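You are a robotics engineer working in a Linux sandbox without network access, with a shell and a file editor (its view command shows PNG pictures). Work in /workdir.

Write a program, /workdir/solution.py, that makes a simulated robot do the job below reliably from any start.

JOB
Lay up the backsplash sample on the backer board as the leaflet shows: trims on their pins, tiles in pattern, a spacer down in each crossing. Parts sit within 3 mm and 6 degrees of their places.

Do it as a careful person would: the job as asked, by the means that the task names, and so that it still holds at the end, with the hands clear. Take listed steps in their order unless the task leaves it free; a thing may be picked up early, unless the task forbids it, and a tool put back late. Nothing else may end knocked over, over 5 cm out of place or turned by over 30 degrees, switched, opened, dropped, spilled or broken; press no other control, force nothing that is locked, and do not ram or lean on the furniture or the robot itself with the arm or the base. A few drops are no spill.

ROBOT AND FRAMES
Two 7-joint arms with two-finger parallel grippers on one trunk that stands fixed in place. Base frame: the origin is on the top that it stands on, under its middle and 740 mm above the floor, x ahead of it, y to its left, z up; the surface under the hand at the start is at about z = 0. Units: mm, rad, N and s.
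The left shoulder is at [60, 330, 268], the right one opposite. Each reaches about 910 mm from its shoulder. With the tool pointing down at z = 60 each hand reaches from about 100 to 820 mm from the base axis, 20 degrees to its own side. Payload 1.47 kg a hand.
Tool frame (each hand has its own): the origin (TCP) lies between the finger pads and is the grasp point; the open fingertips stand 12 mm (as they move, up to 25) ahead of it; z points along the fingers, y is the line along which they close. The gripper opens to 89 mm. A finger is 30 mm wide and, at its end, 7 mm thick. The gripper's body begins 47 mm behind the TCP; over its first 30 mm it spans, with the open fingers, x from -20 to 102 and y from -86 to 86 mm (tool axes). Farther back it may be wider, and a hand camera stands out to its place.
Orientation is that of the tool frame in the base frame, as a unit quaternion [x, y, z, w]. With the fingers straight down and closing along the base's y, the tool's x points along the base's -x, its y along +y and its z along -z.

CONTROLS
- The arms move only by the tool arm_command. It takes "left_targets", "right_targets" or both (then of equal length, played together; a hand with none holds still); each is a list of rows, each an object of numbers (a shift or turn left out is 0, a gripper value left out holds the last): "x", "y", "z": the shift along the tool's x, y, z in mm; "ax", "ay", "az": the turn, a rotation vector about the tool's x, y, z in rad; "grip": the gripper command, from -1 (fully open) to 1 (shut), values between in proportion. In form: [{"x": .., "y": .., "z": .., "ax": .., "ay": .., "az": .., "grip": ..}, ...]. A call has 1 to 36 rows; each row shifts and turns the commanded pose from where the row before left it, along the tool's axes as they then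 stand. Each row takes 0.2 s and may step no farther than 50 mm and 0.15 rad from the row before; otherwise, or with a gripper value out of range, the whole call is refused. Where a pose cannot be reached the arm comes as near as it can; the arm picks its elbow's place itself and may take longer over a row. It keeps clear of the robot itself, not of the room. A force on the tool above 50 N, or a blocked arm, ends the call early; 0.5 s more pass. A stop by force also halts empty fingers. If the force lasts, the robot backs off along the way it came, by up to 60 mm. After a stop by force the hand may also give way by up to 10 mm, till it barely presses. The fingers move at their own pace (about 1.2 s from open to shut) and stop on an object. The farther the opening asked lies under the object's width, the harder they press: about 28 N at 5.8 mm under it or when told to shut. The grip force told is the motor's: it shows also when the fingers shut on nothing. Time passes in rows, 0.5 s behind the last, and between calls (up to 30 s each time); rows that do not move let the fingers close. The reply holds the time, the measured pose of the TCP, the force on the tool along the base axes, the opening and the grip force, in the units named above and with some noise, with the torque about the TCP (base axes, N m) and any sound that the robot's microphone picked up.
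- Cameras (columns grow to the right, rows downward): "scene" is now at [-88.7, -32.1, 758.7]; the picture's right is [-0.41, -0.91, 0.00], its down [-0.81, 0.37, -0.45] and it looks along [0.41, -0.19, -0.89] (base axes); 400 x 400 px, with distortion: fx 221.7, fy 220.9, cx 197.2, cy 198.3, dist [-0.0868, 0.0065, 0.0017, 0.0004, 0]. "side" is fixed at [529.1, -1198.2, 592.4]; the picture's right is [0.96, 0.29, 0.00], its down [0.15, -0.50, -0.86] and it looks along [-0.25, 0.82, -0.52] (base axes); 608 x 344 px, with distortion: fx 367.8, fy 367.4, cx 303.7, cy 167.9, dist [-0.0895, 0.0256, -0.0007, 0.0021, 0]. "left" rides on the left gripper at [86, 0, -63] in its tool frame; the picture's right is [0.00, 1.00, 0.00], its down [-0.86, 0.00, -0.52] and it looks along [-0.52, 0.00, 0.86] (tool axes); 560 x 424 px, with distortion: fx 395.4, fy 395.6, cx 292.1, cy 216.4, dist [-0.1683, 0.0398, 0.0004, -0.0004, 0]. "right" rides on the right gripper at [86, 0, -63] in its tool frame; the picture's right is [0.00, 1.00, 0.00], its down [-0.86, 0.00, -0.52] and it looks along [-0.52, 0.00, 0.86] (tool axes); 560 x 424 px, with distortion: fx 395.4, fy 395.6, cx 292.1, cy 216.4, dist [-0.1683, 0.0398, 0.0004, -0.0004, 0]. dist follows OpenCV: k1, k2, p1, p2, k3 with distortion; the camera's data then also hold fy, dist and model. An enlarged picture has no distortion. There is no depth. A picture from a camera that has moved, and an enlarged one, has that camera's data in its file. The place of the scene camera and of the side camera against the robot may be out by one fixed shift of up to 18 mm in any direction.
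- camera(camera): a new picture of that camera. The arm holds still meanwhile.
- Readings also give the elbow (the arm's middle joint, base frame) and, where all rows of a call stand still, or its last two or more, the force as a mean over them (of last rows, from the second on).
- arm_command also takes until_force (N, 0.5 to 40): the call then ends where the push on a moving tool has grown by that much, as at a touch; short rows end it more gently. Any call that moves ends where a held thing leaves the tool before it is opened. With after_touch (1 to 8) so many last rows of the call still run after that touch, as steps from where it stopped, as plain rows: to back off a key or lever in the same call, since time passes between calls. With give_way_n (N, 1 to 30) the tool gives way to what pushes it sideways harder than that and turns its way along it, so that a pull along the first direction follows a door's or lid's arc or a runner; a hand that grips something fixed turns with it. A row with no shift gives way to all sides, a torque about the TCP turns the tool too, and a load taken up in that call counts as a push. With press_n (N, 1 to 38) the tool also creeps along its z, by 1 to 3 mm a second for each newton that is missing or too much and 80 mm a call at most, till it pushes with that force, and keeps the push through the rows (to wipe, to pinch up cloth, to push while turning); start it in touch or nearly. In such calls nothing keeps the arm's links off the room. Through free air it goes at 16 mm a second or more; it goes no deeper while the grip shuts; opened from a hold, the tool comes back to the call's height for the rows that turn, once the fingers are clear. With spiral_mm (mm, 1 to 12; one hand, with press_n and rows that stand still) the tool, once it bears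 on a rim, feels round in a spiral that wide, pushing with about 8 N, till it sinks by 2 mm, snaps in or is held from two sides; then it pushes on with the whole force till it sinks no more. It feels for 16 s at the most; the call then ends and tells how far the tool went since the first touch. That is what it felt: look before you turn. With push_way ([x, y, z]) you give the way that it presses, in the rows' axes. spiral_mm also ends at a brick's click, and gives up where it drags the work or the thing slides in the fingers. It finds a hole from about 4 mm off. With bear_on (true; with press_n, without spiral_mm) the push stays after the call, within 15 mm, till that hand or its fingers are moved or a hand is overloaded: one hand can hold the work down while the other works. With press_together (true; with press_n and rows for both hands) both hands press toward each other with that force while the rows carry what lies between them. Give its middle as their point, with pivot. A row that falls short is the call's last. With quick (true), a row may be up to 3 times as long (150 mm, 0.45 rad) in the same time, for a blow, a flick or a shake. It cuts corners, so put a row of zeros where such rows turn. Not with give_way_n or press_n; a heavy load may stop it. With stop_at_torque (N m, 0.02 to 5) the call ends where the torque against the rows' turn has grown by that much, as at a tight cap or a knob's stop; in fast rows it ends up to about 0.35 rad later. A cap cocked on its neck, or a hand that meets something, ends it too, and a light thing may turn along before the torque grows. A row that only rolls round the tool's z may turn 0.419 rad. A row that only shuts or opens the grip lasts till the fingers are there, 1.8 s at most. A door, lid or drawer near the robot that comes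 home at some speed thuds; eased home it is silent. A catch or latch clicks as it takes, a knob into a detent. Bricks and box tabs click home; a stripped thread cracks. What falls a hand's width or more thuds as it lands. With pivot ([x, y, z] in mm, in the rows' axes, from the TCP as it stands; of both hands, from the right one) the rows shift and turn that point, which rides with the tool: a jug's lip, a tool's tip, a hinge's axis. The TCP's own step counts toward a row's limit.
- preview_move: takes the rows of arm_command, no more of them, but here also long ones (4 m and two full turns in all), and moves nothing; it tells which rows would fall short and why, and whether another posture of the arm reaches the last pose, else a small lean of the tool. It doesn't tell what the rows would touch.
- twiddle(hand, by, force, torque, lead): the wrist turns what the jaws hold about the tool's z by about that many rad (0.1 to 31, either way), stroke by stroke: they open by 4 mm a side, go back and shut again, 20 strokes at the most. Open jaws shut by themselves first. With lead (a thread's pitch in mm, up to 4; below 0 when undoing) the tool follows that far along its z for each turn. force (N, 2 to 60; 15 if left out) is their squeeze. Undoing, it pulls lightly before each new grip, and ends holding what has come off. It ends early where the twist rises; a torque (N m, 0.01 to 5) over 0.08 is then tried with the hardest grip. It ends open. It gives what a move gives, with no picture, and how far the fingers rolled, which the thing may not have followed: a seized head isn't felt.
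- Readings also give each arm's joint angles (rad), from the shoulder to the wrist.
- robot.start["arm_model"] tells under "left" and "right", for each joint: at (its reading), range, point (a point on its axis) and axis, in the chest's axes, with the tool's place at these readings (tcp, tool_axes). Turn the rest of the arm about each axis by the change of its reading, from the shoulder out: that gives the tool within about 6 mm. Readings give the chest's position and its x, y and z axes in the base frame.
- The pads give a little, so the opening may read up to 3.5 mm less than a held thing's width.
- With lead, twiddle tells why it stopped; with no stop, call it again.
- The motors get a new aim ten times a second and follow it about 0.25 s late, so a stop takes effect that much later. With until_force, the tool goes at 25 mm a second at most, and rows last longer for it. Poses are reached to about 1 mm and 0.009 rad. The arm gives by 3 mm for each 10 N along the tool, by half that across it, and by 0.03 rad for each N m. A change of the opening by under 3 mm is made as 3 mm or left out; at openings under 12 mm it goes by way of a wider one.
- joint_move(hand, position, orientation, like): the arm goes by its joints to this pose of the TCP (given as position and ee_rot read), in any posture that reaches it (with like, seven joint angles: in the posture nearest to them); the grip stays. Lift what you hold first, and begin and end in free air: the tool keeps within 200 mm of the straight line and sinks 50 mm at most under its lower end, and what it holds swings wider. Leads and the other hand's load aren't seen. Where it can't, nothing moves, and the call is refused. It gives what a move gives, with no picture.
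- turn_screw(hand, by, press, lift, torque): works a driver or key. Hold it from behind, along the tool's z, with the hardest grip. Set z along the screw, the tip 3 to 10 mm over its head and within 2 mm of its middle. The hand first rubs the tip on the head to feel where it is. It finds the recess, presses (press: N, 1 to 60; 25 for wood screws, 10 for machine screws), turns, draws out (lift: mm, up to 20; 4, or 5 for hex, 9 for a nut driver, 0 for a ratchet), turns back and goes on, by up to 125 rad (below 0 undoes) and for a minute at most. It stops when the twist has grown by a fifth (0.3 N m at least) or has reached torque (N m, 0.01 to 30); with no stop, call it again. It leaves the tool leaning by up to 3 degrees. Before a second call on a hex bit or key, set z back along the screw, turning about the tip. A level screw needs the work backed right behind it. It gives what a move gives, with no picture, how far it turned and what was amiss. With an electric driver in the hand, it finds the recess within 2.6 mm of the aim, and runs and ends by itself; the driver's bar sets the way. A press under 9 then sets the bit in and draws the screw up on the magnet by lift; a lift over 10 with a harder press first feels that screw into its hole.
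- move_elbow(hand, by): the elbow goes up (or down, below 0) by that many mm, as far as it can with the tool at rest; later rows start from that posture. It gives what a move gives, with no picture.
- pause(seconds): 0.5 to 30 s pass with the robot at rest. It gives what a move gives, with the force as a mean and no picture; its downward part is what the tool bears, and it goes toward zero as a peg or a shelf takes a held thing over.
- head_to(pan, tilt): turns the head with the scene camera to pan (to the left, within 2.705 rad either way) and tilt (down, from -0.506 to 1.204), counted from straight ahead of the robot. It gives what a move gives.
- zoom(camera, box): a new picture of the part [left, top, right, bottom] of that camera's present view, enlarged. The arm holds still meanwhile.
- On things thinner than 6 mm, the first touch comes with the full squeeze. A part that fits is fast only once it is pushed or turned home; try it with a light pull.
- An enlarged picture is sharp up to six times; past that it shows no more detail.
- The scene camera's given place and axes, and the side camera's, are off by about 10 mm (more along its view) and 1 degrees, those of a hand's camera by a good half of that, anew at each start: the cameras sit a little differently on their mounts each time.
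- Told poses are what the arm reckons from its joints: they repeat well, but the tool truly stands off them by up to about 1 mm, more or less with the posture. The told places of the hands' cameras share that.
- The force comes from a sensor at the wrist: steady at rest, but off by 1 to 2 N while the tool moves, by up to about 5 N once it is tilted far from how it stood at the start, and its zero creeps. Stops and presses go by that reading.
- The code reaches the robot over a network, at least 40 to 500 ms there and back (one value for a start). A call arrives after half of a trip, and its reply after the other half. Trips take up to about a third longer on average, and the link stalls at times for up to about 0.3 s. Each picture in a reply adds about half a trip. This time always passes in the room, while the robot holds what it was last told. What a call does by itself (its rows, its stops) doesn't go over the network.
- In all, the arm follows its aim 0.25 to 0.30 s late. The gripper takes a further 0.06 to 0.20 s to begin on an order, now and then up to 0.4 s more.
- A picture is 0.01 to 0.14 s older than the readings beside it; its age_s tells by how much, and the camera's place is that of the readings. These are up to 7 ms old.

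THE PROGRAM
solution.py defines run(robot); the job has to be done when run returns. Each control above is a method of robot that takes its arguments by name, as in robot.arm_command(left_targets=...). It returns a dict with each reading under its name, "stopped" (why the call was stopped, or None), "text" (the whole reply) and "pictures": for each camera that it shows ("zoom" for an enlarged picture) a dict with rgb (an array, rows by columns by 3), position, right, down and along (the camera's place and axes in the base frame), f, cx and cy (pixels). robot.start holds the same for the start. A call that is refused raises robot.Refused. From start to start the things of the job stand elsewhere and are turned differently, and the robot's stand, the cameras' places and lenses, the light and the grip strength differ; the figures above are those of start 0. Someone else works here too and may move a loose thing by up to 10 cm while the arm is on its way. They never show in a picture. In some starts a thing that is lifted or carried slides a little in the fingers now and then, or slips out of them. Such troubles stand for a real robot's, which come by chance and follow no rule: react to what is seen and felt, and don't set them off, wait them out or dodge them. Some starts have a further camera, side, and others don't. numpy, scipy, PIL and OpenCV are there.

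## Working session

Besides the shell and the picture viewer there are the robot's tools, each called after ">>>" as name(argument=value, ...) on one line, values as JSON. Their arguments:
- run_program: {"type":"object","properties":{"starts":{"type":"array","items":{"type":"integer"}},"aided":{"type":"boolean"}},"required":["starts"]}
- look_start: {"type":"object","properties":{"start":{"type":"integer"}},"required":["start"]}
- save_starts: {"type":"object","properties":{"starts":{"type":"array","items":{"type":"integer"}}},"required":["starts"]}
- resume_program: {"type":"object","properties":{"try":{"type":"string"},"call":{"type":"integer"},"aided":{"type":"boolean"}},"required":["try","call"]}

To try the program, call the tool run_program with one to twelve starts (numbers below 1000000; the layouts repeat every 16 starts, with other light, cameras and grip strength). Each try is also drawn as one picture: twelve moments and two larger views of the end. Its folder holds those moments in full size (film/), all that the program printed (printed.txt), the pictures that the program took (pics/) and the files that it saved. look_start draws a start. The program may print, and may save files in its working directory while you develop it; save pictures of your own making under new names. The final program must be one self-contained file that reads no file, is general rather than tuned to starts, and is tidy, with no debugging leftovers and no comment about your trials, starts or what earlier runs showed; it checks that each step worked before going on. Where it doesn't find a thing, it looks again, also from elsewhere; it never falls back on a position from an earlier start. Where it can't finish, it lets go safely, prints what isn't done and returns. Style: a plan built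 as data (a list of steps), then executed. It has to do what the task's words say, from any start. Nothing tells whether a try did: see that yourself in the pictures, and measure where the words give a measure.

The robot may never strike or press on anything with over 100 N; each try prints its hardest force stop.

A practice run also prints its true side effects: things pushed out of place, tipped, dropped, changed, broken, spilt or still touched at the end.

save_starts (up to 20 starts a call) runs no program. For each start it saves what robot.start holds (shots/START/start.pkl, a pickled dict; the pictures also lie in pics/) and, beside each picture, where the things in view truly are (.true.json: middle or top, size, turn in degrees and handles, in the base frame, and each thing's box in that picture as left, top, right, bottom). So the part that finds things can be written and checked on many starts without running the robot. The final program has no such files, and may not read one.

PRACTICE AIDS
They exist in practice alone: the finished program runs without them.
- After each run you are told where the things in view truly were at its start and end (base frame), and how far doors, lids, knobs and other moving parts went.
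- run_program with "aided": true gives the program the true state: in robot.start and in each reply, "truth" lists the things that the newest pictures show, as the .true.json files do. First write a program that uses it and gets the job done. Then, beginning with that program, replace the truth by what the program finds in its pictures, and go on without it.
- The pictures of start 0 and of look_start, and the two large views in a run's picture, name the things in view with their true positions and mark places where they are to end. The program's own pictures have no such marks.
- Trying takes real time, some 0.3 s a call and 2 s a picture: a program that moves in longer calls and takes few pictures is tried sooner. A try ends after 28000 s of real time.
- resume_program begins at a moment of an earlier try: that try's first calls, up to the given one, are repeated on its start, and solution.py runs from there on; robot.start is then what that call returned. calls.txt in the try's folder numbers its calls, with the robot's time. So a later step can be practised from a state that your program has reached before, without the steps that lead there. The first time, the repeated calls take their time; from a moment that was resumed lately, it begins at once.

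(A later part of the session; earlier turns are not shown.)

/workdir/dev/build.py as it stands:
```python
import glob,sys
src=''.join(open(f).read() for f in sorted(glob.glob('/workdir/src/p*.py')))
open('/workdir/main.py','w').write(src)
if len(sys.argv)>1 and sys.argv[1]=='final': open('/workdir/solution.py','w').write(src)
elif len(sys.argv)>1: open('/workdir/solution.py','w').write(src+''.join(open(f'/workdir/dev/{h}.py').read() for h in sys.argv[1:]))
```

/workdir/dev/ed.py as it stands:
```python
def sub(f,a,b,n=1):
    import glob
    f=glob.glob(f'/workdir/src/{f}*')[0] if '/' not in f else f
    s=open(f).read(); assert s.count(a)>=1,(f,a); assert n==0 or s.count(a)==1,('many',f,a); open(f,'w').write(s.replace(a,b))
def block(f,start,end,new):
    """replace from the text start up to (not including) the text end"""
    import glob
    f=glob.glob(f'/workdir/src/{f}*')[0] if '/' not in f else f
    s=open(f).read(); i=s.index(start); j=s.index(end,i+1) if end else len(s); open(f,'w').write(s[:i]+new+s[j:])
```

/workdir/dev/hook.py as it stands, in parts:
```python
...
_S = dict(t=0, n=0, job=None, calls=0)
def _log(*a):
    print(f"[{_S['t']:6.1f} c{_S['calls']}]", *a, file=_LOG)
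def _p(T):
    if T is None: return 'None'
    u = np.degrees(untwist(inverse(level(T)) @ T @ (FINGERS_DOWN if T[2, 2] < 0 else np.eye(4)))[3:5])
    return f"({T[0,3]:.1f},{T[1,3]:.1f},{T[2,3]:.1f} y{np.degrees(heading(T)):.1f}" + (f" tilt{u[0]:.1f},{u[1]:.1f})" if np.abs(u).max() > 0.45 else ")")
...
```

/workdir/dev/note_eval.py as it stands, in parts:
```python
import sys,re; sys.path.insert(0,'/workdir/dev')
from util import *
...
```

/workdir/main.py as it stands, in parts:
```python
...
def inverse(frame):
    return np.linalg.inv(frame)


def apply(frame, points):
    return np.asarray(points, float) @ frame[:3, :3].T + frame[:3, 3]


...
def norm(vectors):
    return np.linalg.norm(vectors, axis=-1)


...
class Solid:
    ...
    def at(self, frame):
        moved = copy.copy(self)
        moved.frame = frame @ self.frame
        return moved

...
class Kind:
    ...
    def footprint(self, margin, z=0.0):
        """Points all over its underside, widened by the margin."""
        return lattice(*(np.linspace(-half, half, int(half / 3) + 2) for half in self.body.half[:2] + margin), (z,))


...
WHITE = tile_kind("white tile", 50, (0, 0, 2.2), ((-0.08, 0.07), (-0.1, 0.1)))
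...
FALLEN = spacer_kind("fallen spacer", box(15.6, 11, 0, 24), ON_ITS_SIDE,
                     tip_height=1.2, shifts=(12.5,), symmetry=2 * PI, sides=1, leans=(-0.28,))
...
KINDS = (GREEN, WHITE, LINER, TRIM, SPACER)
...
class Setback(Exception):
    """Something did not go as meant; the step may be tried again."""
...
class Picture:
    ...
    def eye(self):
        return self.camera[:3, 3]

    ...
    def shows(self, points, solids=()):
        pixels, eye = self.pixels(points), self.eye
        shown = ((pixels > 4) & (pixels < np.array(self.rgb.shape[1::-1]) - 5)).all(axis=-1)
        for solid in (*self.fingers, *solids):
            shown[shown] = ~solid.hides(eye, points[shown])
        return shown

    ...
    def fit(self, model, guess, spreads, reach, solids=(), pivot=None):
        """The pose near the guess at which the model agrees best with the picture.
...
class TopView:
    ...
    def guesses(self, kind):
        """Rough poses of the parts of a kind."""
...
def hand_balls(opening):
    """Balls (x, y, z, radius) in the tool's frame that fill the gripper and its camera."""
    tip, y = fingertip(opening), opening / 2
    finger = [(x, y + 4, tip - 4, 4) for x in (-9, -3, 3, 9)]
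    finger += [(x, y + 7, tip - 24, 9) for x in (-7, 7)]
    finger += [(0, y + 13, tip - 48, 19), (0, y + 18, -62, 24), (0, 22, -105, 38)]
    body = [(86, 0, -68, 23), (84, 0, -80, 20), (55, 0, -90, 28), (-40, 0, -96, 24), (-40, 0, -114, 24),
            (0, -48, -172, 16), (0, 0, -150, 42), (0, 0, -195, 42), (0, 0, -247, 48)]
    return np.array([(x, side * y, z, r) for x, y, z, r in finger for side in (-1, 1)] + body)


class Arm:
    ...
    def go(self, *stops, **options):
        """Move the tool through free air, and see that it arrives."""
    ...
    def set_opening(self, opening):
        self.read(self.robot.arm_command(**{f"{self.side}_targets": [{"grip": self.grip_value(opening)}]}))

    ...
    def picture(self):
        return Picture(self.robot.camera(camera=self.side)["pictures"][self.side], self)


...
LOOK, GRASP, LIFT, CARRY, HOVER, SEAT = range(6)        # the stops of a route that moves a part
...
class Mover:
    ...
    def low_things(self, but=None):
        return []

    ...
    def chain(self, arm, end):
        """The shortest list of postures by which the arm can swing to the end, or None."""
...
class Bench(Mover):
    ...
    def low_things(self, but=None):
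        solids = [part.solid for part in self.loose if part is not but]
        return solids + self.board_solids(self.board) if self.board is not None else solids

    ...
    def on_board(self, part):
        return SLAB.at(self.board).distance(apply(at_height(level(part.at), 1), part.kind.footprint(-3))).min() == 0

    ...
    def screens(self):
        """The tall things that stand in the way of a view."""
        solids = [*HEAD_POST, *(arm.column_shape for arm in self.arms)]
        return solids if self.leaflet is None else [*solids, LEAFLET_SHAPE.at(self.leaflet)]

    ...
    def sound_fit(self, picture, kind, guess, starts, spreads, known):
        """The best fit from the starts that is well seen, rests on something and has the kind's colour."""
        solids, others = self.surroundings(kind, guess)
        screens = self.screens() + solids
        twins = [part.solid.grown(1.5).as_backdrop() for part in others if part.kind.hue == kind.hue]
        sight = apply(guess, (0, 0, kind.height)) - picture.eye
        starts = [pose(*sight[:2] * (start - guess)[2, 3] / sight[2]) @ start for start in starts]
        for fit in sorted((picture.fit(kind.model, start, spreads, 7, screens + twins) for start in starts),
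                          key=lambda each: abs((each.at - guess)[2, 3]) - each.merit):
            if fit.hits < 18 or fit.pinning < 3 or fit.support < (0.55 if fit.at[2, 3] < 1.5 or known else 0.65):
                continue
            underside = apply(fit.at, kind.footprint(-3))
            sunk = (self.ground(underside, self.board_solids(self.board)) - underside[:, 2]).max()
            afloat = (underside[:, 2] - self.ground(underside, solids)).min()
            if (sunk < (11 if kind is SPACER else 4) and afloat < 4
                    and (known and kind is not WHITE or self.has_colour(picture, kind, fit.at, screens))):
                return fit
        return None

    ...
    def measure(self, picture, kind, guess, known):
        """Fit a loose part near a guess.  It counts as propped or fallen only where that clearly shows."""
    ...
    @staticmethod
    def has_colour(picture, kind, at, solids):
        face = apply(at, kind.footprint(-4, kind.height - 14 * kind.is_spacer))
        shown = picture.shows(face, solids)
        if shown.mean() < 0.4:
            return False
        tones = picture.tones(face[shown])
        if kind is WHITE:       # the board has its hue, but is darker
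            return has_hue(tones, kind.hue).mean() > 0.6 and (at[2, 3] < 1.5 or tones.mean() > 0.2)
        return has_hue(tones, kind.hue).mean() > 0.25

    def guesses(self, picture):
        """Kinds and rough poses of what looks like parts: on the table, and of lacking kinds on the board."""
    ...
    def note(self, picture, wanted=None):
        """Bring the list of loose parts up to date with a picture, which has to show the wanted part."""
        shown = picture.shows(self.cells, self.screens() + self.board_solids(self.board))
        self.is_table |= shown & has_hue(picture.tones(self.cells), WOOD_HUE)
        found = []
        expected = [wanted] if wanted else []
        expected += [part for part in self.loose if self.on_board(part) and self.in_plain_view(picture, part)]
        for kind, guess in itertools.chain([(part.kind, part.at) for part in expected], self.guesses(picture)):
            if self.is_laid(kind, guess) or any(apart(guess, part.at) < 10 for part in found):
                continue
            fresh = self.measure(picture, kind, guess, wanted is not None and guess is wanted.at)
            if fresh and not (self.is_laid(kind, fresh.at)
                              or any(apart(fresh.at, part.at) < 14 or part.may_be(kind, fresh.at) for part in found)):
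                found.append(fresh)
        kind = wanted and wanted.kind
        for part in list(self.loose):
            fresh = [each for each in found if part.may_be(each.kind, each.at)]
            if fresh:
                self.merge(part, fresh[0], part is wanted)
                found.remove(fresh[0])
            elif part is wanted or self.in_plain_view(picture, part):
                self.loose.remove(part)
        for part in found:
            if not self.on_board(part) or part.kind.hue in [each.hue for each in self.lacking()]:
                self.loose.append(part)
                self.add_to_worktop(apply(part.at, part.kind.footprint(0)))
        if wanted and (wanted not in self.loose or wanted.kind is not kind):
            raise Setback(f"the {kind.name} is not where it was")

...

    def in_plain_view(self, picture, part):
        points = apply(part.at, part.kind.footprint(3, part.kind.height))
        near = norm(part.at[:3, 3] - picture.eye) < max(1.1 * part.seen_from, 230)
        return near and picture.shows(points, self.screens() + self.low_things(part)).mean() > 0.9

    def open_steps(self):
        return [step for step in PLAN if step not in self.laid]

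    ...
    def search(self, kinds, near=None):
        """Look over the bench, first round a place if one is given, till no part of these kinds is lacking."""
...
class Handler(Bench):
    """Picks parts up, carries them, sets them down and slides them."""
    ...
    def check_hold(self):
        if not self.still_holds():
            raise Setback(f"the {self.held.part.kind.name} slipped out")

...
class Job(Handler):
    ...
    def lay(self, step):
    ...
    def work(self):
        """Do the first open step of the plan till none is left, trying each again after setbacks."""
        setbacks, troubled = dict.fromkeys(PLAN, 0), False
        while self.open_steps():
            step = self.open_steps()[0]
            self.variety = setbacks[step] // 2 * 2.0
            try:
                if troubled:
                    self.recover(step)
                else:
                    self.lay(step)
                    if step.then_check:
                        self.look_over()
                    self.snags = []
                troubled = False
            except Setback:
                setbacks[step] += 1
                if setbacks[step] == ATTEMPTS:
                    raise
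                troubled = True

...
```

```bash
cd /workdir && export OMP_NUM_THREADS=1 && cat > /tmp/e.py <<'EOF'
import sys; sys.path.insert(0,'/workdir/dev')
from ed import *
sub('p4',"    finger += [(x, y + 7, tip - 24, 9) for x in (-7, 7)]\n","    finger += [ball for x in (-7, 7) for ball in ((x, y + 7.5, tip - 16, 7), (x, y + 7, tip - 24, 9))]\n")
sub('p6','''        expected = [wanted] if wanted else []
        expected += [part for part in self.loose if self.on_board(part) and self.in_plain_view(picture, part)]
        for kind, guess in itertools.chain([(part.kind, part.at) for part in expected], self.guesses(picture)):
''','''        for kind, guess in itertools.chain([(wanted.kind, wanted.at)] if wanted else [], self.guesses(picture)):
''')
sub('p6',"            elif part is wanted or self.in_plain_view(picture, part):","            elif part is wanted or self.is_gone(picture, part):")
block('p6',"    def in_plain_view(","    def open_steps",
'''    def is_gone(self, picture, part):
        """Whether the picture has a good view of a part's place, and the part is not there."""
        points = apply(part.at, part.kind.footprint(3, part.kind.height))
        near = norm(part.at[:3, 3] - picture.eye) < min(max(1.1 * part.seen_from, 230), 1.4 * picture.eye[2])
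        return (near and picture.shows(points, self.screens() + self.low_things(part)).mean() > 0.9
                and self.measure(picture, part.kind, part.at, False) is None)

''')
sub('p6',"(known and kind is not WHITE or self.has_colour(picture, kind, fit.at, screens))","(known and kind is not WHITE or self.has_colour(picture, kind, fit.at, screens, known))")
sub('p6',"def has_colour(picture, kind, at, solids):","def has_colour(picture, kind, at, solids, known):")
sub('p6',"        if shown.mean() < 0.4:","        if shown.mean() < (0.1 if known else 0.4):")
sub('p8','''                    self.lay(step)
''','''                    self.lay(step)
                    if setbacks[step]:          # what fell may have moved or hidden other parts
                        self.search(KINDS)
''')
EOF
python3 /tmp/e.py && python3 dev/build.py && grep -n "in_plain_view\|has_colour" dev/*.py; cat dev/note_eval.py; dev/S 0 60
```

```text
import sys,re; sys.path.insert(0,'/workdir/dev')
from util import *
from multiprocessing import Pool
cv2.setNumThreads(1)
data=pickle.load(open('/tmp/noted.pkl','rb'))
def odd(x): return x['tilt']>2 or min(abs(x['centre'][2]-5),abs(x['centre'][2]-17))>1.5
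def one(k):
    s=data[k]; b,pic=restore(s); T=[x for x in s['truth'] if 'tile' in x['name'] or 'trim' in x['name']]
    O=[x for x in T if 'tile' in x['name'] and odd(x)]
    near=lambda p,x:norm(p.at[:2,3]-x['centre'][:2])
    w=None
    if s['wanted']:
        xy=[float(v) for v in s['wanted'].split(',')[:2]]; w=min(b.loose,key=lambda p:norm(p.at[:2,3]-xy))
    b.loose=[p for p in b.loose if p is w or all(near(p,x)>25 for x in O)]
    before={id(p):p.at for p in b.loose}; t=time.process_time(); out=[]
    try: b.note(pic,w)
    except Setback: out.append(('lostwanted',s['run'],s['n'],w.kind.name))
    t=time.process_time()-t
    for p in b.loose:
        if p.kind.width==14 or (id(p) in before and before[id(p)] is p.at): continue
        c=apply(p.at,(0,0,p.kind.height/2)); x=min(T,key=lambda x:norm(c-x['centre'])) if T else None
        if x is None or norm(c-x['centre'])>25: out.append(('ghost',s['run'],s['n'],p.kind.name,P(inverse(b.board)@p.at),round(np.degrees(tilt(p.at))))); continue
        out.append(('odd' if x in O else 'flat',s['run'],s['n'],round(float(norm(c-x['centre'])),1),round(np.degrees(tilt(p.at))),x['tilt'],round(p.seen_from)))
    for x in O:
        if all(near(p,x)>25 for p in b.loose):
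            pts=np.array(x['centre'])+lattice((-40,40),(-40,40),(0,))
            if pic.shows(pts,b.screens()).all(): out.append(('missed',s['run'],s['n'],round(norm(pic.eye-x['centre']))))
    return out,t
keep=[k for k,s in enumerate(data) if not (s['run']=='204' and s['n']>206 or s['run']=='206' and s['n']>182 or s['run']=='201' and s['n']>240 or s['run']=='207' and s['n']>160)]
if len(sys.argv)>1: keep=[k for k in keep if any('tile' in x['name'] and odd(x) for x in data[k]['truth'])]
with Pool(2) as p: R=p.map(one,keep,8)
out=sum((r[0] for r in R),[]); print('cpu',np.percentile([r[1] for r in R],[50,90,100]))
F=[o for o in out if o[0]=='flat']; print([o[1:] for o in F if o[3]>5]); print('flat',len(F),'err',np.percentile([o[3] for o in F],[50,95,100]),'tilted',[o[1:] for o in F if o[4]>1][:25])
print('odd',' '.join(f"{o[1]}#{o[2]}:e{o[3]},{o[4]}/{o[5]},d{o[6]}" for o in out if o[0]=='odd' and (o[3]>4 or abs(o[4]-o[5])>4)),'of',sum(o[0]=='odd' for o in out))
for k in ('missed','ghost','lostwanted'): L=[o[1:] for o in out if o[0]==k]; print(k,len(L),L[:14])
ok  17 L1 white tile (181.3,286.8,0.0 y16.4) r129 18s pick lF (196.6,291.0,24.1 y16.6) | down (391.5,130.6,0.0 y-44.9) | pick l (391.6,131.4,24.1 y135.4)
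bad 0 of 30  mean cpu 1.0
ok  59 L1 white tile (8.5,-133.1,0.0 y-9.9) r203 7s SETBACK a white tile lies otherwise than it seemed | drag r lean 20 to (32.6,-116.7,0.0 y-9.2) | pick r (17.5,-115.5,24.1 y171.1)
bad 0 of 30  mean cpu 1.0
```

```bash
cd /workdir && python3 dev/build.py hook job fallen
```

```text
(no output)
```

>>> run_program(starts=[0,3,6])

```text
start 0: the program ran to its end; ended at 393 s after 198 calls; force stops 0; side effects: none; picture: runs/021_start0/film.png
truly, at the start (base frame, mm): backer board middle [301.0, -274.0, 11.0], turned -91.0 degrees; edge trim middle [466.0, -729.0, 6.0], turned 75.0 degrees; edge trim middle [390.0, -641.0, 6.0], turned -98.0 degrees; wall tile middle [197.0, -677.0, 5.0], turned 45.0 degrees; wall tile middle [565.0, 188.0, 5.0], turned 39.0 degrees; wall tile middle [299.0, 120.0, 5.0], turned -84.0 degrees; wall tile middle [505.0, 5.0, 5.0], turned -139.0 degrees; wall tile middle [297.0, -14.0, 5.0], turned -99.0 degrees; wall tile middle [383.0, 140.0, 5.0], turned -82.0 degrees; liner tile middle [409.0, -542.0, 5.0], turned -86.0 degrees; liner tile middle [59.0, -472.0, 5.0], turned 44.0 degrees; liner tile middle [299.0, -547.0, 5.0], turned 150.0 degrees; wall tile middle [152.0, 182.0, 5.0], turned 108.0 degrees; wall tile middle [386.0, -1.0, 5.0], turned -106.0 degrees; wall tile middle [116.0, -33.0, 5.0], turned 180.0 degrees; cross spacer middle [115.0, -120.0, 14.0], turned 1.0 degrees
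truly, at the end (base frame, mm): backer board middle [301.0, -274.0, 11.0], turned -91.0 degrees; edge trim middle [466.0, -729.0, 6.0], turned 75.0 degrees; edge trim middle [390.0, -641.0, 6.0], turned -98.0 degrees; wall tile middle [197.0, -677.0, 5.0], turned 45.0 degrees; wall tile middle [565.0, 188.0, 5.0], turned 39.0 degrees; wall tile middle [299.0, 120.0, 5.0], turned -84.0 degrees; wall tile middle [505.0, 5.0, 5.0], turned -139.0 degrees; wall tile middle [297.0, -14.0, 5.0], turned -99.0 degrees; wall tile middle [383.0, 140.0, 5.0], turned -82.0 degrees; liner tile middle [409.0, -542.0, 5.0], turned -86.0 degrees; liner tile middle [59.0, -472.0, 5.0], turned 44.0 degrees; liner tile middle [299.0, -547.0, 5.0], turned 150.0 degrees; wall tile middle [152.0, 182.0, 5.0], turned 108.0 degrees; wall tile middle [386.0, -1.0, 5.0], turned -106.0 degrees; wall tile middle [116.0, -33.0, 5.0], turned 180.0 degrees; cross spacer middle [145.0, -118.0, 14.0], turned 1.0 degrees
392.4 44 cpu 21 setbacks 0

start 3: the program ran to its end; ended at 297 s after 182 calls; force stops 0; side effects: none; picture: runs/021_start3/film.png
truly, at the start (base frame, mm): backer board middle [312.0, -190.0, 11.0], turned -90.0 degrees; edge trim middle [357.0, -568.0, 6.0], turned 91.0 degrees; edge trim middle [316.0, -632.0, 6.0], turned 105.0 degrees; wall tile middle [162.0, -476.0, 5.0], turned 72.0 degrees; wall tile middle [508.0, 257.0, 5.0], turned 50.0 degrees; wall tile middle [351.0, 247.0, 5.0], turned -105.0 degrees; wall tile middle [211.0, 267.0, 5.0], turned -155.0 degrees; wall tile middle [291.0, 84.0, 5.0], turned -83.0 degrees; wall tile middle [600.0, 100.0, 5.0], turned 28.0 degrees; liner tile middle [388.0, -481.0, 5.0], turned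 -65.0 degrees; liner tile middle [515.0, -506.0, 5.0], turned 5.0 degrees; liner tile middle [280.0, -448.0, 5.0], turned -73.0 degrees; wall tile middle [117.0, 151.0, 5.0], turned -15.0 degrees; wall tile middle [390.0, 115.0, 5.0], turned -66.0 degrees; wall tile middle [130.0, 0.0, 5.0], turned 97.0 degrees; cross spacer middle [466.0, -81.0, 14.0], turned 149.0 degrees
truly, at the end (base frame, mm): backer board middle [312.0, -190.0, 11.0], turned -90.0 degrees; edge trim middle [357.0, -568.0, 6.0], turned 91.0 degrees; edge trim middle [316.0, -632.0, 6.0], turned 105.0 degrees; wall tile middle [162.0, -476.0, 5.0], turned 72.0 degrees; wall tile middle [508.0, 257.0, 5.0], turned 50.0 degrees; wall tile middle [351.0, 247.0, 5.0], turned -105.0 degrees; wall tile middle [211.0, 267.0, 5.0], turned -155.0 degrees; wall tile middle [291.0, 84.0, 5.0], turned -83.0 degrees; wall tile middle [600.0, 100.0, 5.0], turned 28.0 degrees; liner tile middle [388.0, -481.0, 5.0], turned -65.0 degrees; liner tile middle [515.0, -506.0, 5.0], turned 5.0 degrees; liner tile middle [280.0, -448.0, 5.0], turned -73.0 degrees; wall tile middle [117.0, 151.0, 5.0], turned -15.0 degrees; wall tile middle [390.0, 115.0, 5.0], turned -66.0 degrees; wall tile middle [130.0, 0.0, 5.0], turned 97.0 degrees; cross spacer middle [472.0, -68.0, 14.0], turned -144.0 degrees
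296.5 39 cpu 23 setbacks 1

start 6: the program ran to its end; ended at 407 s after 259 calls; force stops 0; side effects: none; picture: runs/021_start6/film.png
truly, at the start (base frame, mm): backer board middle [316.0, -182.0, 11.0], turned -90.0 degrees; edge trim middle [374.0, -676.0, 6.0], turned 101.0 degrees; edge trim middle [358.0, -608.0, 6.0], turned -88.0 degrees; wall tile middle [180.0, -545.0, 5.0], turned 13.0 degrees; wall tile middle [445.0, 204.0, 5.0], turned -90.0 degrees; wall tile middle [296.0, 239.0, 5.0], turned -87.0 degrees; wall tile middle [225.0, 107.0, 5.0], turned -87.0 degrees; wall tile middle [108.0, -79.0, 5.0], turned 79.0 degrees; wall tile middle [377.0, 196.0, 5.0], turned -92.0 degrees; liner tile middle [463.0, -499.0, 5.0], turned 143.0 degrees; liner tile middle [371.0, -462.0, 5.0], turned -94.0 degrees; liner tile middle [297.0, -488.0, 5.0], turned -109.0 degrees; wall tile middle [308.0, 72.0, 5.0], turned -93.0 degrees; wall tile middle [489.0, 98.0, 5.0], turned 166.0 degrees; wall tile middle [13.0, 134.0, 5.0], turned -78.0 degrees; cross spacer middle [508.0, 231.0, 14.0], turned 172.0 degrees
truly, at the end (base frame, mm): backer board middle [316.0, -182.0, 11.0], turned -90.0 degrees; edge trim middle [374.0, -676.0, 6.0], turned 101.0 degrees; edge trim middle [358.0, -608.0, 6.0], turned -88.0 degrees; wall tile middle [180.0, -545.0, 5.0], turned 13.0 degrees; wall tile middle [445.0, 204.0, 5.0], turned -90.0 degrees; wall tile middle [296.0, 239.0, 5.0], turned -87.0 degrees; wall tile middle [225.0, 107.0, 5.0], turned -87.0 degrees; wall tile middle [108.0, -79.0, 5.0], turned 79.0 degrees; wall tile middle [377.0, 196.0, 5.0], turned -92.0 degrees; liner tile middle [463.0, -499.0, 5.0], turned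 143.0 degrees; liner tile middle [371.0, -462.0, 5.0], turned -93.0 degrees; liner tile middle [297.0, -488.0, 5.0], turned -109.0 degrees; wall tile middle [308.0, 72.0, 5.0], turned -93.0 degrees; wall tile middle [489.0, 98.0, 5.0], turned 166.0 degrees; wall tile middle [13.0, 134.0, 5.0], turned -78.0 degrees; cross spacer middle [508.0, 231.0, 14.0], turned 172.0 degrees
406.6 54 cpu 33 setbacks 2
```

```bash
cd /workdir; for r in 0 3 6; do echo "== $r"; grep -a "INJECT\|RIGHTED\|ODD\|SETBACK\|move_aside\|drag\|pick_up\|feel_down" runs/021_start$r/log.txt | cut -c1-150; done
```

```text
== 0
[ 147.8 c68] feel_down by 28.0 short 0.3 [cpu 0.00]
[ 150.1 c69] pick_up spacer (115.4,-119.8,0.0 y1.7) hold (0.0,0.0,37.5 y-0.0) w 14.0 [cpu 0.17]
[ 151.5 c70] INJECT knock
[ 184.2 c90] feel_down by 28.0 short 0.6 [cpu 0.00]
[ 186.5 c91] pick_up spacer (170.5,-514.4,0.0 y75.1) hold (0.0,-0.0,37.5 y45.0) w 14.0 [cpu 0.16]
[ 188.0 c92] INJECT knock
[ 202.7 c99] measure ODD #26 fallen spacer (168.9,-511.0,0.0 y-90.1) [cpu 0.28]
[ 206.1 c102] measure ODD #27 fallen spacer (168.7,-510.8,0.0 y-91.8) [cpu 0.31]
[ 210.8 c106] measure ODD #28 fallen spacer (168.6,-510.8,0.0 y-91.5) [cpu 0.30]
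[ 214.9 c107] feel_down by 28.0 short -0.0 [cpu 0.00]
[ 217.3 c108] pick_up fallen spacer (168.6,-510.8,0.0 y-91.5) hold (19.6,-0.0,28.8 y0.0 tilt-0.0,16.0) w 13.7 [cpu 0.34]
[ 228.8 c111] feel_down by 19.0 short 5.1 [cpu 0.00]
[ 231.5 c113] move_aside -> True [cpu 1.01]
[ 231.5 c114] RIGHTED? spacer
[ 252.2 c127] feel_down by 28.0 short -0.2 [cpu 0.00]
[ 254.4 c128] pick_up spacer (452.1,-230.4,0.0 y-0.5) hold (0.0,0.0,37.1 y45.0) w 14.0 [cpu 0.27]
[ 255.9 c129] INJECT knock
[ 265.6 c135] measure ODD #33 fallen spacer (457.6,-233.1,0.0 y-160.7) [cpu 0.30]
[ 274.1 c139] measure ODD #34 fallen spacer (457.8,-234.1,0.0 y-161.0) [cpu 0.32]
[ 278.9 c143] measure ODD #35 fallen spacer (457.8,-233.9,0.0 y-160.6) [cpu 0.31]
[ 283.1 c144] feel_down by 28.0 short 0.6 [cpu 0.00]
[ 284.9 c145] pick_up fallen spacer (457.8,-233.9,0.0 y-160.6) hold (19.6,0.0,29.3 y0.0 tilt-0.0,16.0) w 13.7 [cpu 0.36]
[ 295.1 c148] feel_down by 19.0 short 4.9 [cpu 0.00]
[ 298.3 c150] move_aside -> True [cpu 0.97]
[ 298.3 c151] RIGHTED? spacer
[ 323.8 c165] feel_down by 28.0 short 0.2 [cpu 0.00]
[ 325.5 c166] pick_up spacer (485.5,-541.9,0.0 y48.5) hold (0.0,-0.0,37.5 y45.0) w 14.0 [cpu 0.27]
[ 326.9 c167] INJECT knock
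[ 336.4 c173] measure ODD #40 fallen spacer (473.7,-556.9,0.0 y-66.9) [cpu 0.28]
[ 346.8 c178] measure ODD #41 fallen spacer (474.3,-557.2,0.0 y-67.6) [cpu 0.28]
[ 351.6 c182] measure ODD #42 fallen spacer (474.0,-557.4,0.0 y-67.5) [cpu 0.30]
[ 355.8 c183] feel_down by 28.0 short -0.2 [cpu 0.00]
[ 358.0 c184] pick_up fallen spacer (474.0,-557.4,0.0 y-67.5) hold (19.6,-0.0,28.9 y-0.0 tilt-0.0,16.0) w 14.0 [cpu 0.34]
[ 365.9 c187] feel_down by 19.0 short 4.7 [cpu 0.00]
[ 368.7 c189] move_aside -> True [cpu 0.96]
[ 368.7 c190] RIGHTED? spacer
== 3
[ 120.7 c64] feel_down by 28.0 short 0.1 [cpu 0.00]
[ 122.7 c65] pick_up spacer (227.3,31.9,0.0 y8.3) hold (0.0,-0.0,37.3 y-0.0) w 13.9 [cpu 0.18]
[ 123.8 c66] INJECT knock
[ 131.7 c72] measure ODD #19 fallen spacer (210.3,36.1,0.0 y-165.2) [cpu 0.29]
[ 139.3 c76] measure ODD #20 fallen spacer (210.5,36.0,0.0 y-164.9) [cpu 0.29]
[ 142.3 c80] measure ODD #21 fallen spacer (210.8,36.2,0.0 y-165.1) [cpu 0.32]
[ 145.5 c81] feel_down by 28.0 short -0.0 [cpu 0.00]
[ 147.3 c82] pick_up fallen spacer (210.8,36.2,0.0 y-165.1) hold (19.6,-0.0,28.8 y0.0 tilt0.0,16.0) w 13.9 [cpu 0.39]
[ 156.2 c85] feel_down by 19.0 short 4.4 [cpu 0.00]
[ 158.7 c87] move_aside -> True [cpu 0.96]
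[ 158.7 c88] RIGHTED? spacer
[ 170.1 c100] SETBACK the spacer has moved
[ 180.9 c109] feel_down by 28.0 short -0.0 [cpu 0.00]
[ 182.9 c110] pick_up spacer (463.5,-436.6,0.0 y47.4) hold (-0.0,0.0,37.2 y-0.0) w 13.9 [cpu 0.26]
[ 184.0 c111] INJECT knock
[ 192.6 c117] measure ODD #28 trim (316.6,-631.4,-1.6 y14.9 tilt9.2,0.2) [cpu 0.34]
[ 192.6 c117] measure ODD #28 fallen spacer (455.0,-444.1,0.0 y-136.0) [cpu 0.29]
[ 205.9 c124] measure ODD #29 fallen spacer (455.2,-444.5,0.0 y-135.9) [cpu 0.30]
[ 208.8 c128] measure ODD #30 fallen spacer (455.1,-444.6,0.0 y-136.1) [cpu 0.31]
[ 212.0 c129] feel_down by 28.0 short -0.3 [cpu 0.00]
[ 213.9 c130] pick_up fallen spacer (455.1,-444.6,0.0 y-136.1) hold (19.6,0.0,28.5 y-0.0 tilt-0.0,16.0) w 13.9 [cpu 0.37]
[ 223.0 c133] feel_down by 19.0 short 4.4 [cpu 0.00]
[ 225.1 c135] move_aside -> True [cpu 2.04]
[ 225.1 c136] RIGHTED? spacer
[ 243.8 c150] feel_down by 28.0 short 0.1 [cpu 0.00]
[ 245.8 c151] pick_up spacer (465.8,-80.1,0.0 y59.9) hold (-0.0,0.0,37.3 y-0.0) w 13.9 [cpu 0.18]
[ 246.9 c152] INJECT knock
[ 255.0 c158] measure ODD #35 fallen spacer (463.2,-83.9,0.0 y173.7) [cpu 0.31]
[ 255.0 c158] measure ODD #35 fallen spacer (474.5,-305.9,0.0 y95.2) [cpu 0.27]
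[ 262.6 c163] measure ODD #36 fallen spacer (464.0,-84.1,0.0 y174.4) [cpu 0.32]
[ 266.0 c167] measure ODD #37 fallen spacer (464.4,-84.2,0.0 y174.3) [cpu 0.32]
[ 269.2 c168] feel_down by 28.0 short 0.1 [cpu 0.00]
[ 271.1 c169] pick_up fallen spacer (464.4,-84.2,0.0 y174.3) hold (19.6,-0.0,28.9 y-0.0 tilt0.0,16.0) w 13.7 [cpu 0.38]
[ 286.0 c173] feel_down by 19.0 short 4.7 [cpu 0.00]
[ 288.0 c175] move_aside -> True [cpu 1.29]
[ 288.0 c176] RIGHTED? spacer
== 6
[  75.4 c46] measure ODD #11 fallen spacer (223.4,-449.8,0.0 y-119.6) [cpu 0.28]
[ 156.4 c86] feel_down by 28.0 short 0.2 [cpu 0.00]
[ 158.1 c87] pick_up spacer (470.8,-132.9,0.0 y5.3) hold (0.0,-0.0,37.3 y45.0) w 14.0 [cpu 0.16]
[ 159.2 c88] INJECT knock
[ 167.2 c94] measure ODD #27 fallen spacer (477.5,-129.2,0.0 y-117.1) [cpu 0.30]
[ 181.6 c102] measure ODD #28 fallen spacer (477.9,-130.8,0.0 y-117.6) [cpu 0.30]
[ 184.1 c106] measure ODD #29 fallen spacer (478.0,-131.1,0.0 y-117.7) [cpu 0.30]
[ 187.1 c107] feel_down by 28.0 short -0.1 [cpu 0.00]
[ 189.1 c108] pick_up fallen spacer (478.0,-131.1,0.0 y-117.7) hold (19.6,-0.0,28.8 y0.0 tilt0.0,16.0) w 13.6 [cpu 0.34]
[ 197.3 c111] feel_down by 19.0 short 5.6 [cpu 0.00]
[ 199.4 c113] move_aside -> True [cpu 1.08]
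[ 199.4 c114] RIGHTED? spacer
[ 221.5 c132] feel_down by 28.0 short -0.1 [cpu 0.00]
[ 223.3 c133] pick_up spacer (424.1,-416.9,0.0 y43.8) hold (-0.0,-0.0,36.9 y-0.0) w 14.0 [cpu 0.16]
[ 224.3 c134] INJECT knock
[ 231.4 c140] measure ODD #34 fallen spacer (409.9,-432.4,0.0 y-133.9) [cpu 0.30]
[ 231.4 c140] move_aside -> False [cpu 0.00]
[ 236.3 c143] measure ODD #35 fallen spacer (409.5,-432.2,0.0 y-133.5) [cpu 0.31]
[ 237.7 c145] drag fallen spacer [-21.57  20.85] (409.5,-432.2,51.6 y46.5)
[ 240.5 c147] feel_down by 12.0 short 4.7 [cpu 0.00]
[ 243.3 c150] SETBACK the fallen spacer is not where it was
[ 245.2 c153] measure ODD #37 fallen spacer (421.9,-418.2,0.0 y-131.8) [cpu 0.31]
[ 245.2 c153] SETBACK the spacer is not where it was
[ 252.8 c158] measure ODD #38 fallen spacer (422.4,-418.8,0.0 y-131.7) [cpu 0.32]
[ 255.5 c162] measure ODD #39 fallen spacer (422.6,-418.6,0.0 y-131.5) [cpu 0.34]
[ 258.6 c163] feel_down by 28.0 short -0.2 [cpu 0.00]
[ 260.4 c164] pick_up fallen spacer (422.6,-418.6,0.0 y-131.5) hold (19.6,0.0,28.6 y0.0 tilt0.0,16.0) w 13.6 [cpu 0.43]
[ 269.5 c167] feel_down by 19.0 short 5.5 [cpu 0.00]
[ 271.3 c169] move_aside -> True [cpu 1.19]
[ 271.3 c170] RIGHTED? spacer
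[ 290.1 c182] feel_down by 28.0 short 0.2 [cpu 0.00]
[ 291.8 c183] pick_up spacer (400.8,54.9,0.0 y-53.5) hold (0.0,-0.0,37.2 y-0.0) w 14.0 [cpu 0.26]
[ 292.9 c184] INJECT knock
[ 300.4 c190] measure ODD #43 fallen spacer (400.9,56.8,0.0 y176.8) [cpu 0.29]
[ 315.1 c197] measure ODD #44 fallen spacer (401.2,55.1,0.0 y177.1) [cpu 0.31]
[ 315.1 c197] measure ODD #44 fallen spacer (460.7,10.8,0.0 y-56.3) [cpu 0.27]
[ 318.7 c201] measure ODD #45 fallen spacer (401.3,55.1,0.0 y176.9) [cpu 0.30]
[ 321.8 c202] feel_down by 28.0 short -0.2 [cpu 0.00]
[ 323.5 c203] pick_up fallen spacer (401.3,55.1,0.0 y176.9) hold (19.6,0.0,28.6 y-0.0 tilt0.0,16.0) w 14.0 [cpu 0.35]
[ 333.0 c206] feel_down by 19.0 short 4.9 [cpu 0.00]
[ 335.1 c208] move_aside -> True [cpu 1.29]
[ 335.1 c209] RIGHTED? spacer
[ 358.3 c228] feel_down by 28.0 short -0.3 [cpu 0.00]
[ 359.7 c229] pick_up spacer (471.3,-426.2,0.0 y-35.2) hold (0.0,0.0,36.8 y-0.0) w 14.0 [cpu 0.18]
[ 360.8 c230] INJECT knock
[ 368.9 c236] measure ODD #50 fallen spacer (457.2,-417.0,0.0 y147.0) [cpu 0.28]
[ 375.4 c240] measure ODD #51 fallen spacer (457.0,-417.6,0.0 y147.0) [cpu 0.31]
[ 377.9 c244] measure ODD #52 fallen spacer (456.9,-417.2,0.0 y147.0) [cpu 0.30]
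[ 381.0 c245] feel_down by 28.0 short 0.4 [cpu 0.00]
[ 382.8 c246] pick_up fallen spacer (456.9,-417.2,0.0 y147.0) hold (19.6,0.0,29.2 y-0.0 tilt-0.0,16.0) w 14.0 [cpu 0.34]
[ 395.0 c249] feel_down by 19.0 short 6.6 [cpu 0.00]
[ 397.5 c251] move_aside -> True [cpu 0.84]
[ 397.5 c252] RIGHTED? spacer
```

```bash
cd /workdir && ls runs/020_start221 runs/020_start221/film | head -40; cat runs/020_start221/printed.txt; cat > dev/drops.py <<'EOF'


_carry = Handler.carry
def _carry2(self):
    rng = _S.setdefault('rng', np.random.default_rng(int(abs(self.board[0, 3]) * 1000)))
    route = self.held
    if rng.random() < (0.2 if route.part.kind.is_spacer else 0.33) and route.part.kind is not FALLEN:
        path = [*route.legs[LIFT], *route.legs[CARRY], *route.legs[HOVER]]
        k = min(int(len(path) * rng.random() ** 0.4 * 1.08), len(path) - 1)
        route.arm.go(*path[:k + 1]); _log('INJECT drop', route.part.kind.name, _p(inverse(self.board) @ route.arm.tool))
        route.arm.set_opening(route.part.kind.width + 10); route.arm.set_opening(route.part.kind.width - 7)
        self.check_hold()
        raise Setback('dropped, but still held')
    _carry(self)
Handler.carry = _carry2
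EOF
python3 dev/build.py hook job drops
```

```text
runs/020_start221:
calls.txt
film
film.png
log.txt
pics
pics.pkl
printed.txt
solution.py

runs/020_start221/film:
00_0s.png
01_37s.png
02_83s.png
03_112s.png
04_157s.png
05_217s.png
06_308s.png
07_425s.png
08_581s.png
09_682s.png
10_799s.png
11_887s.png
The sample is laid up.
886.5 166 cpu 41 setbacks 2
```

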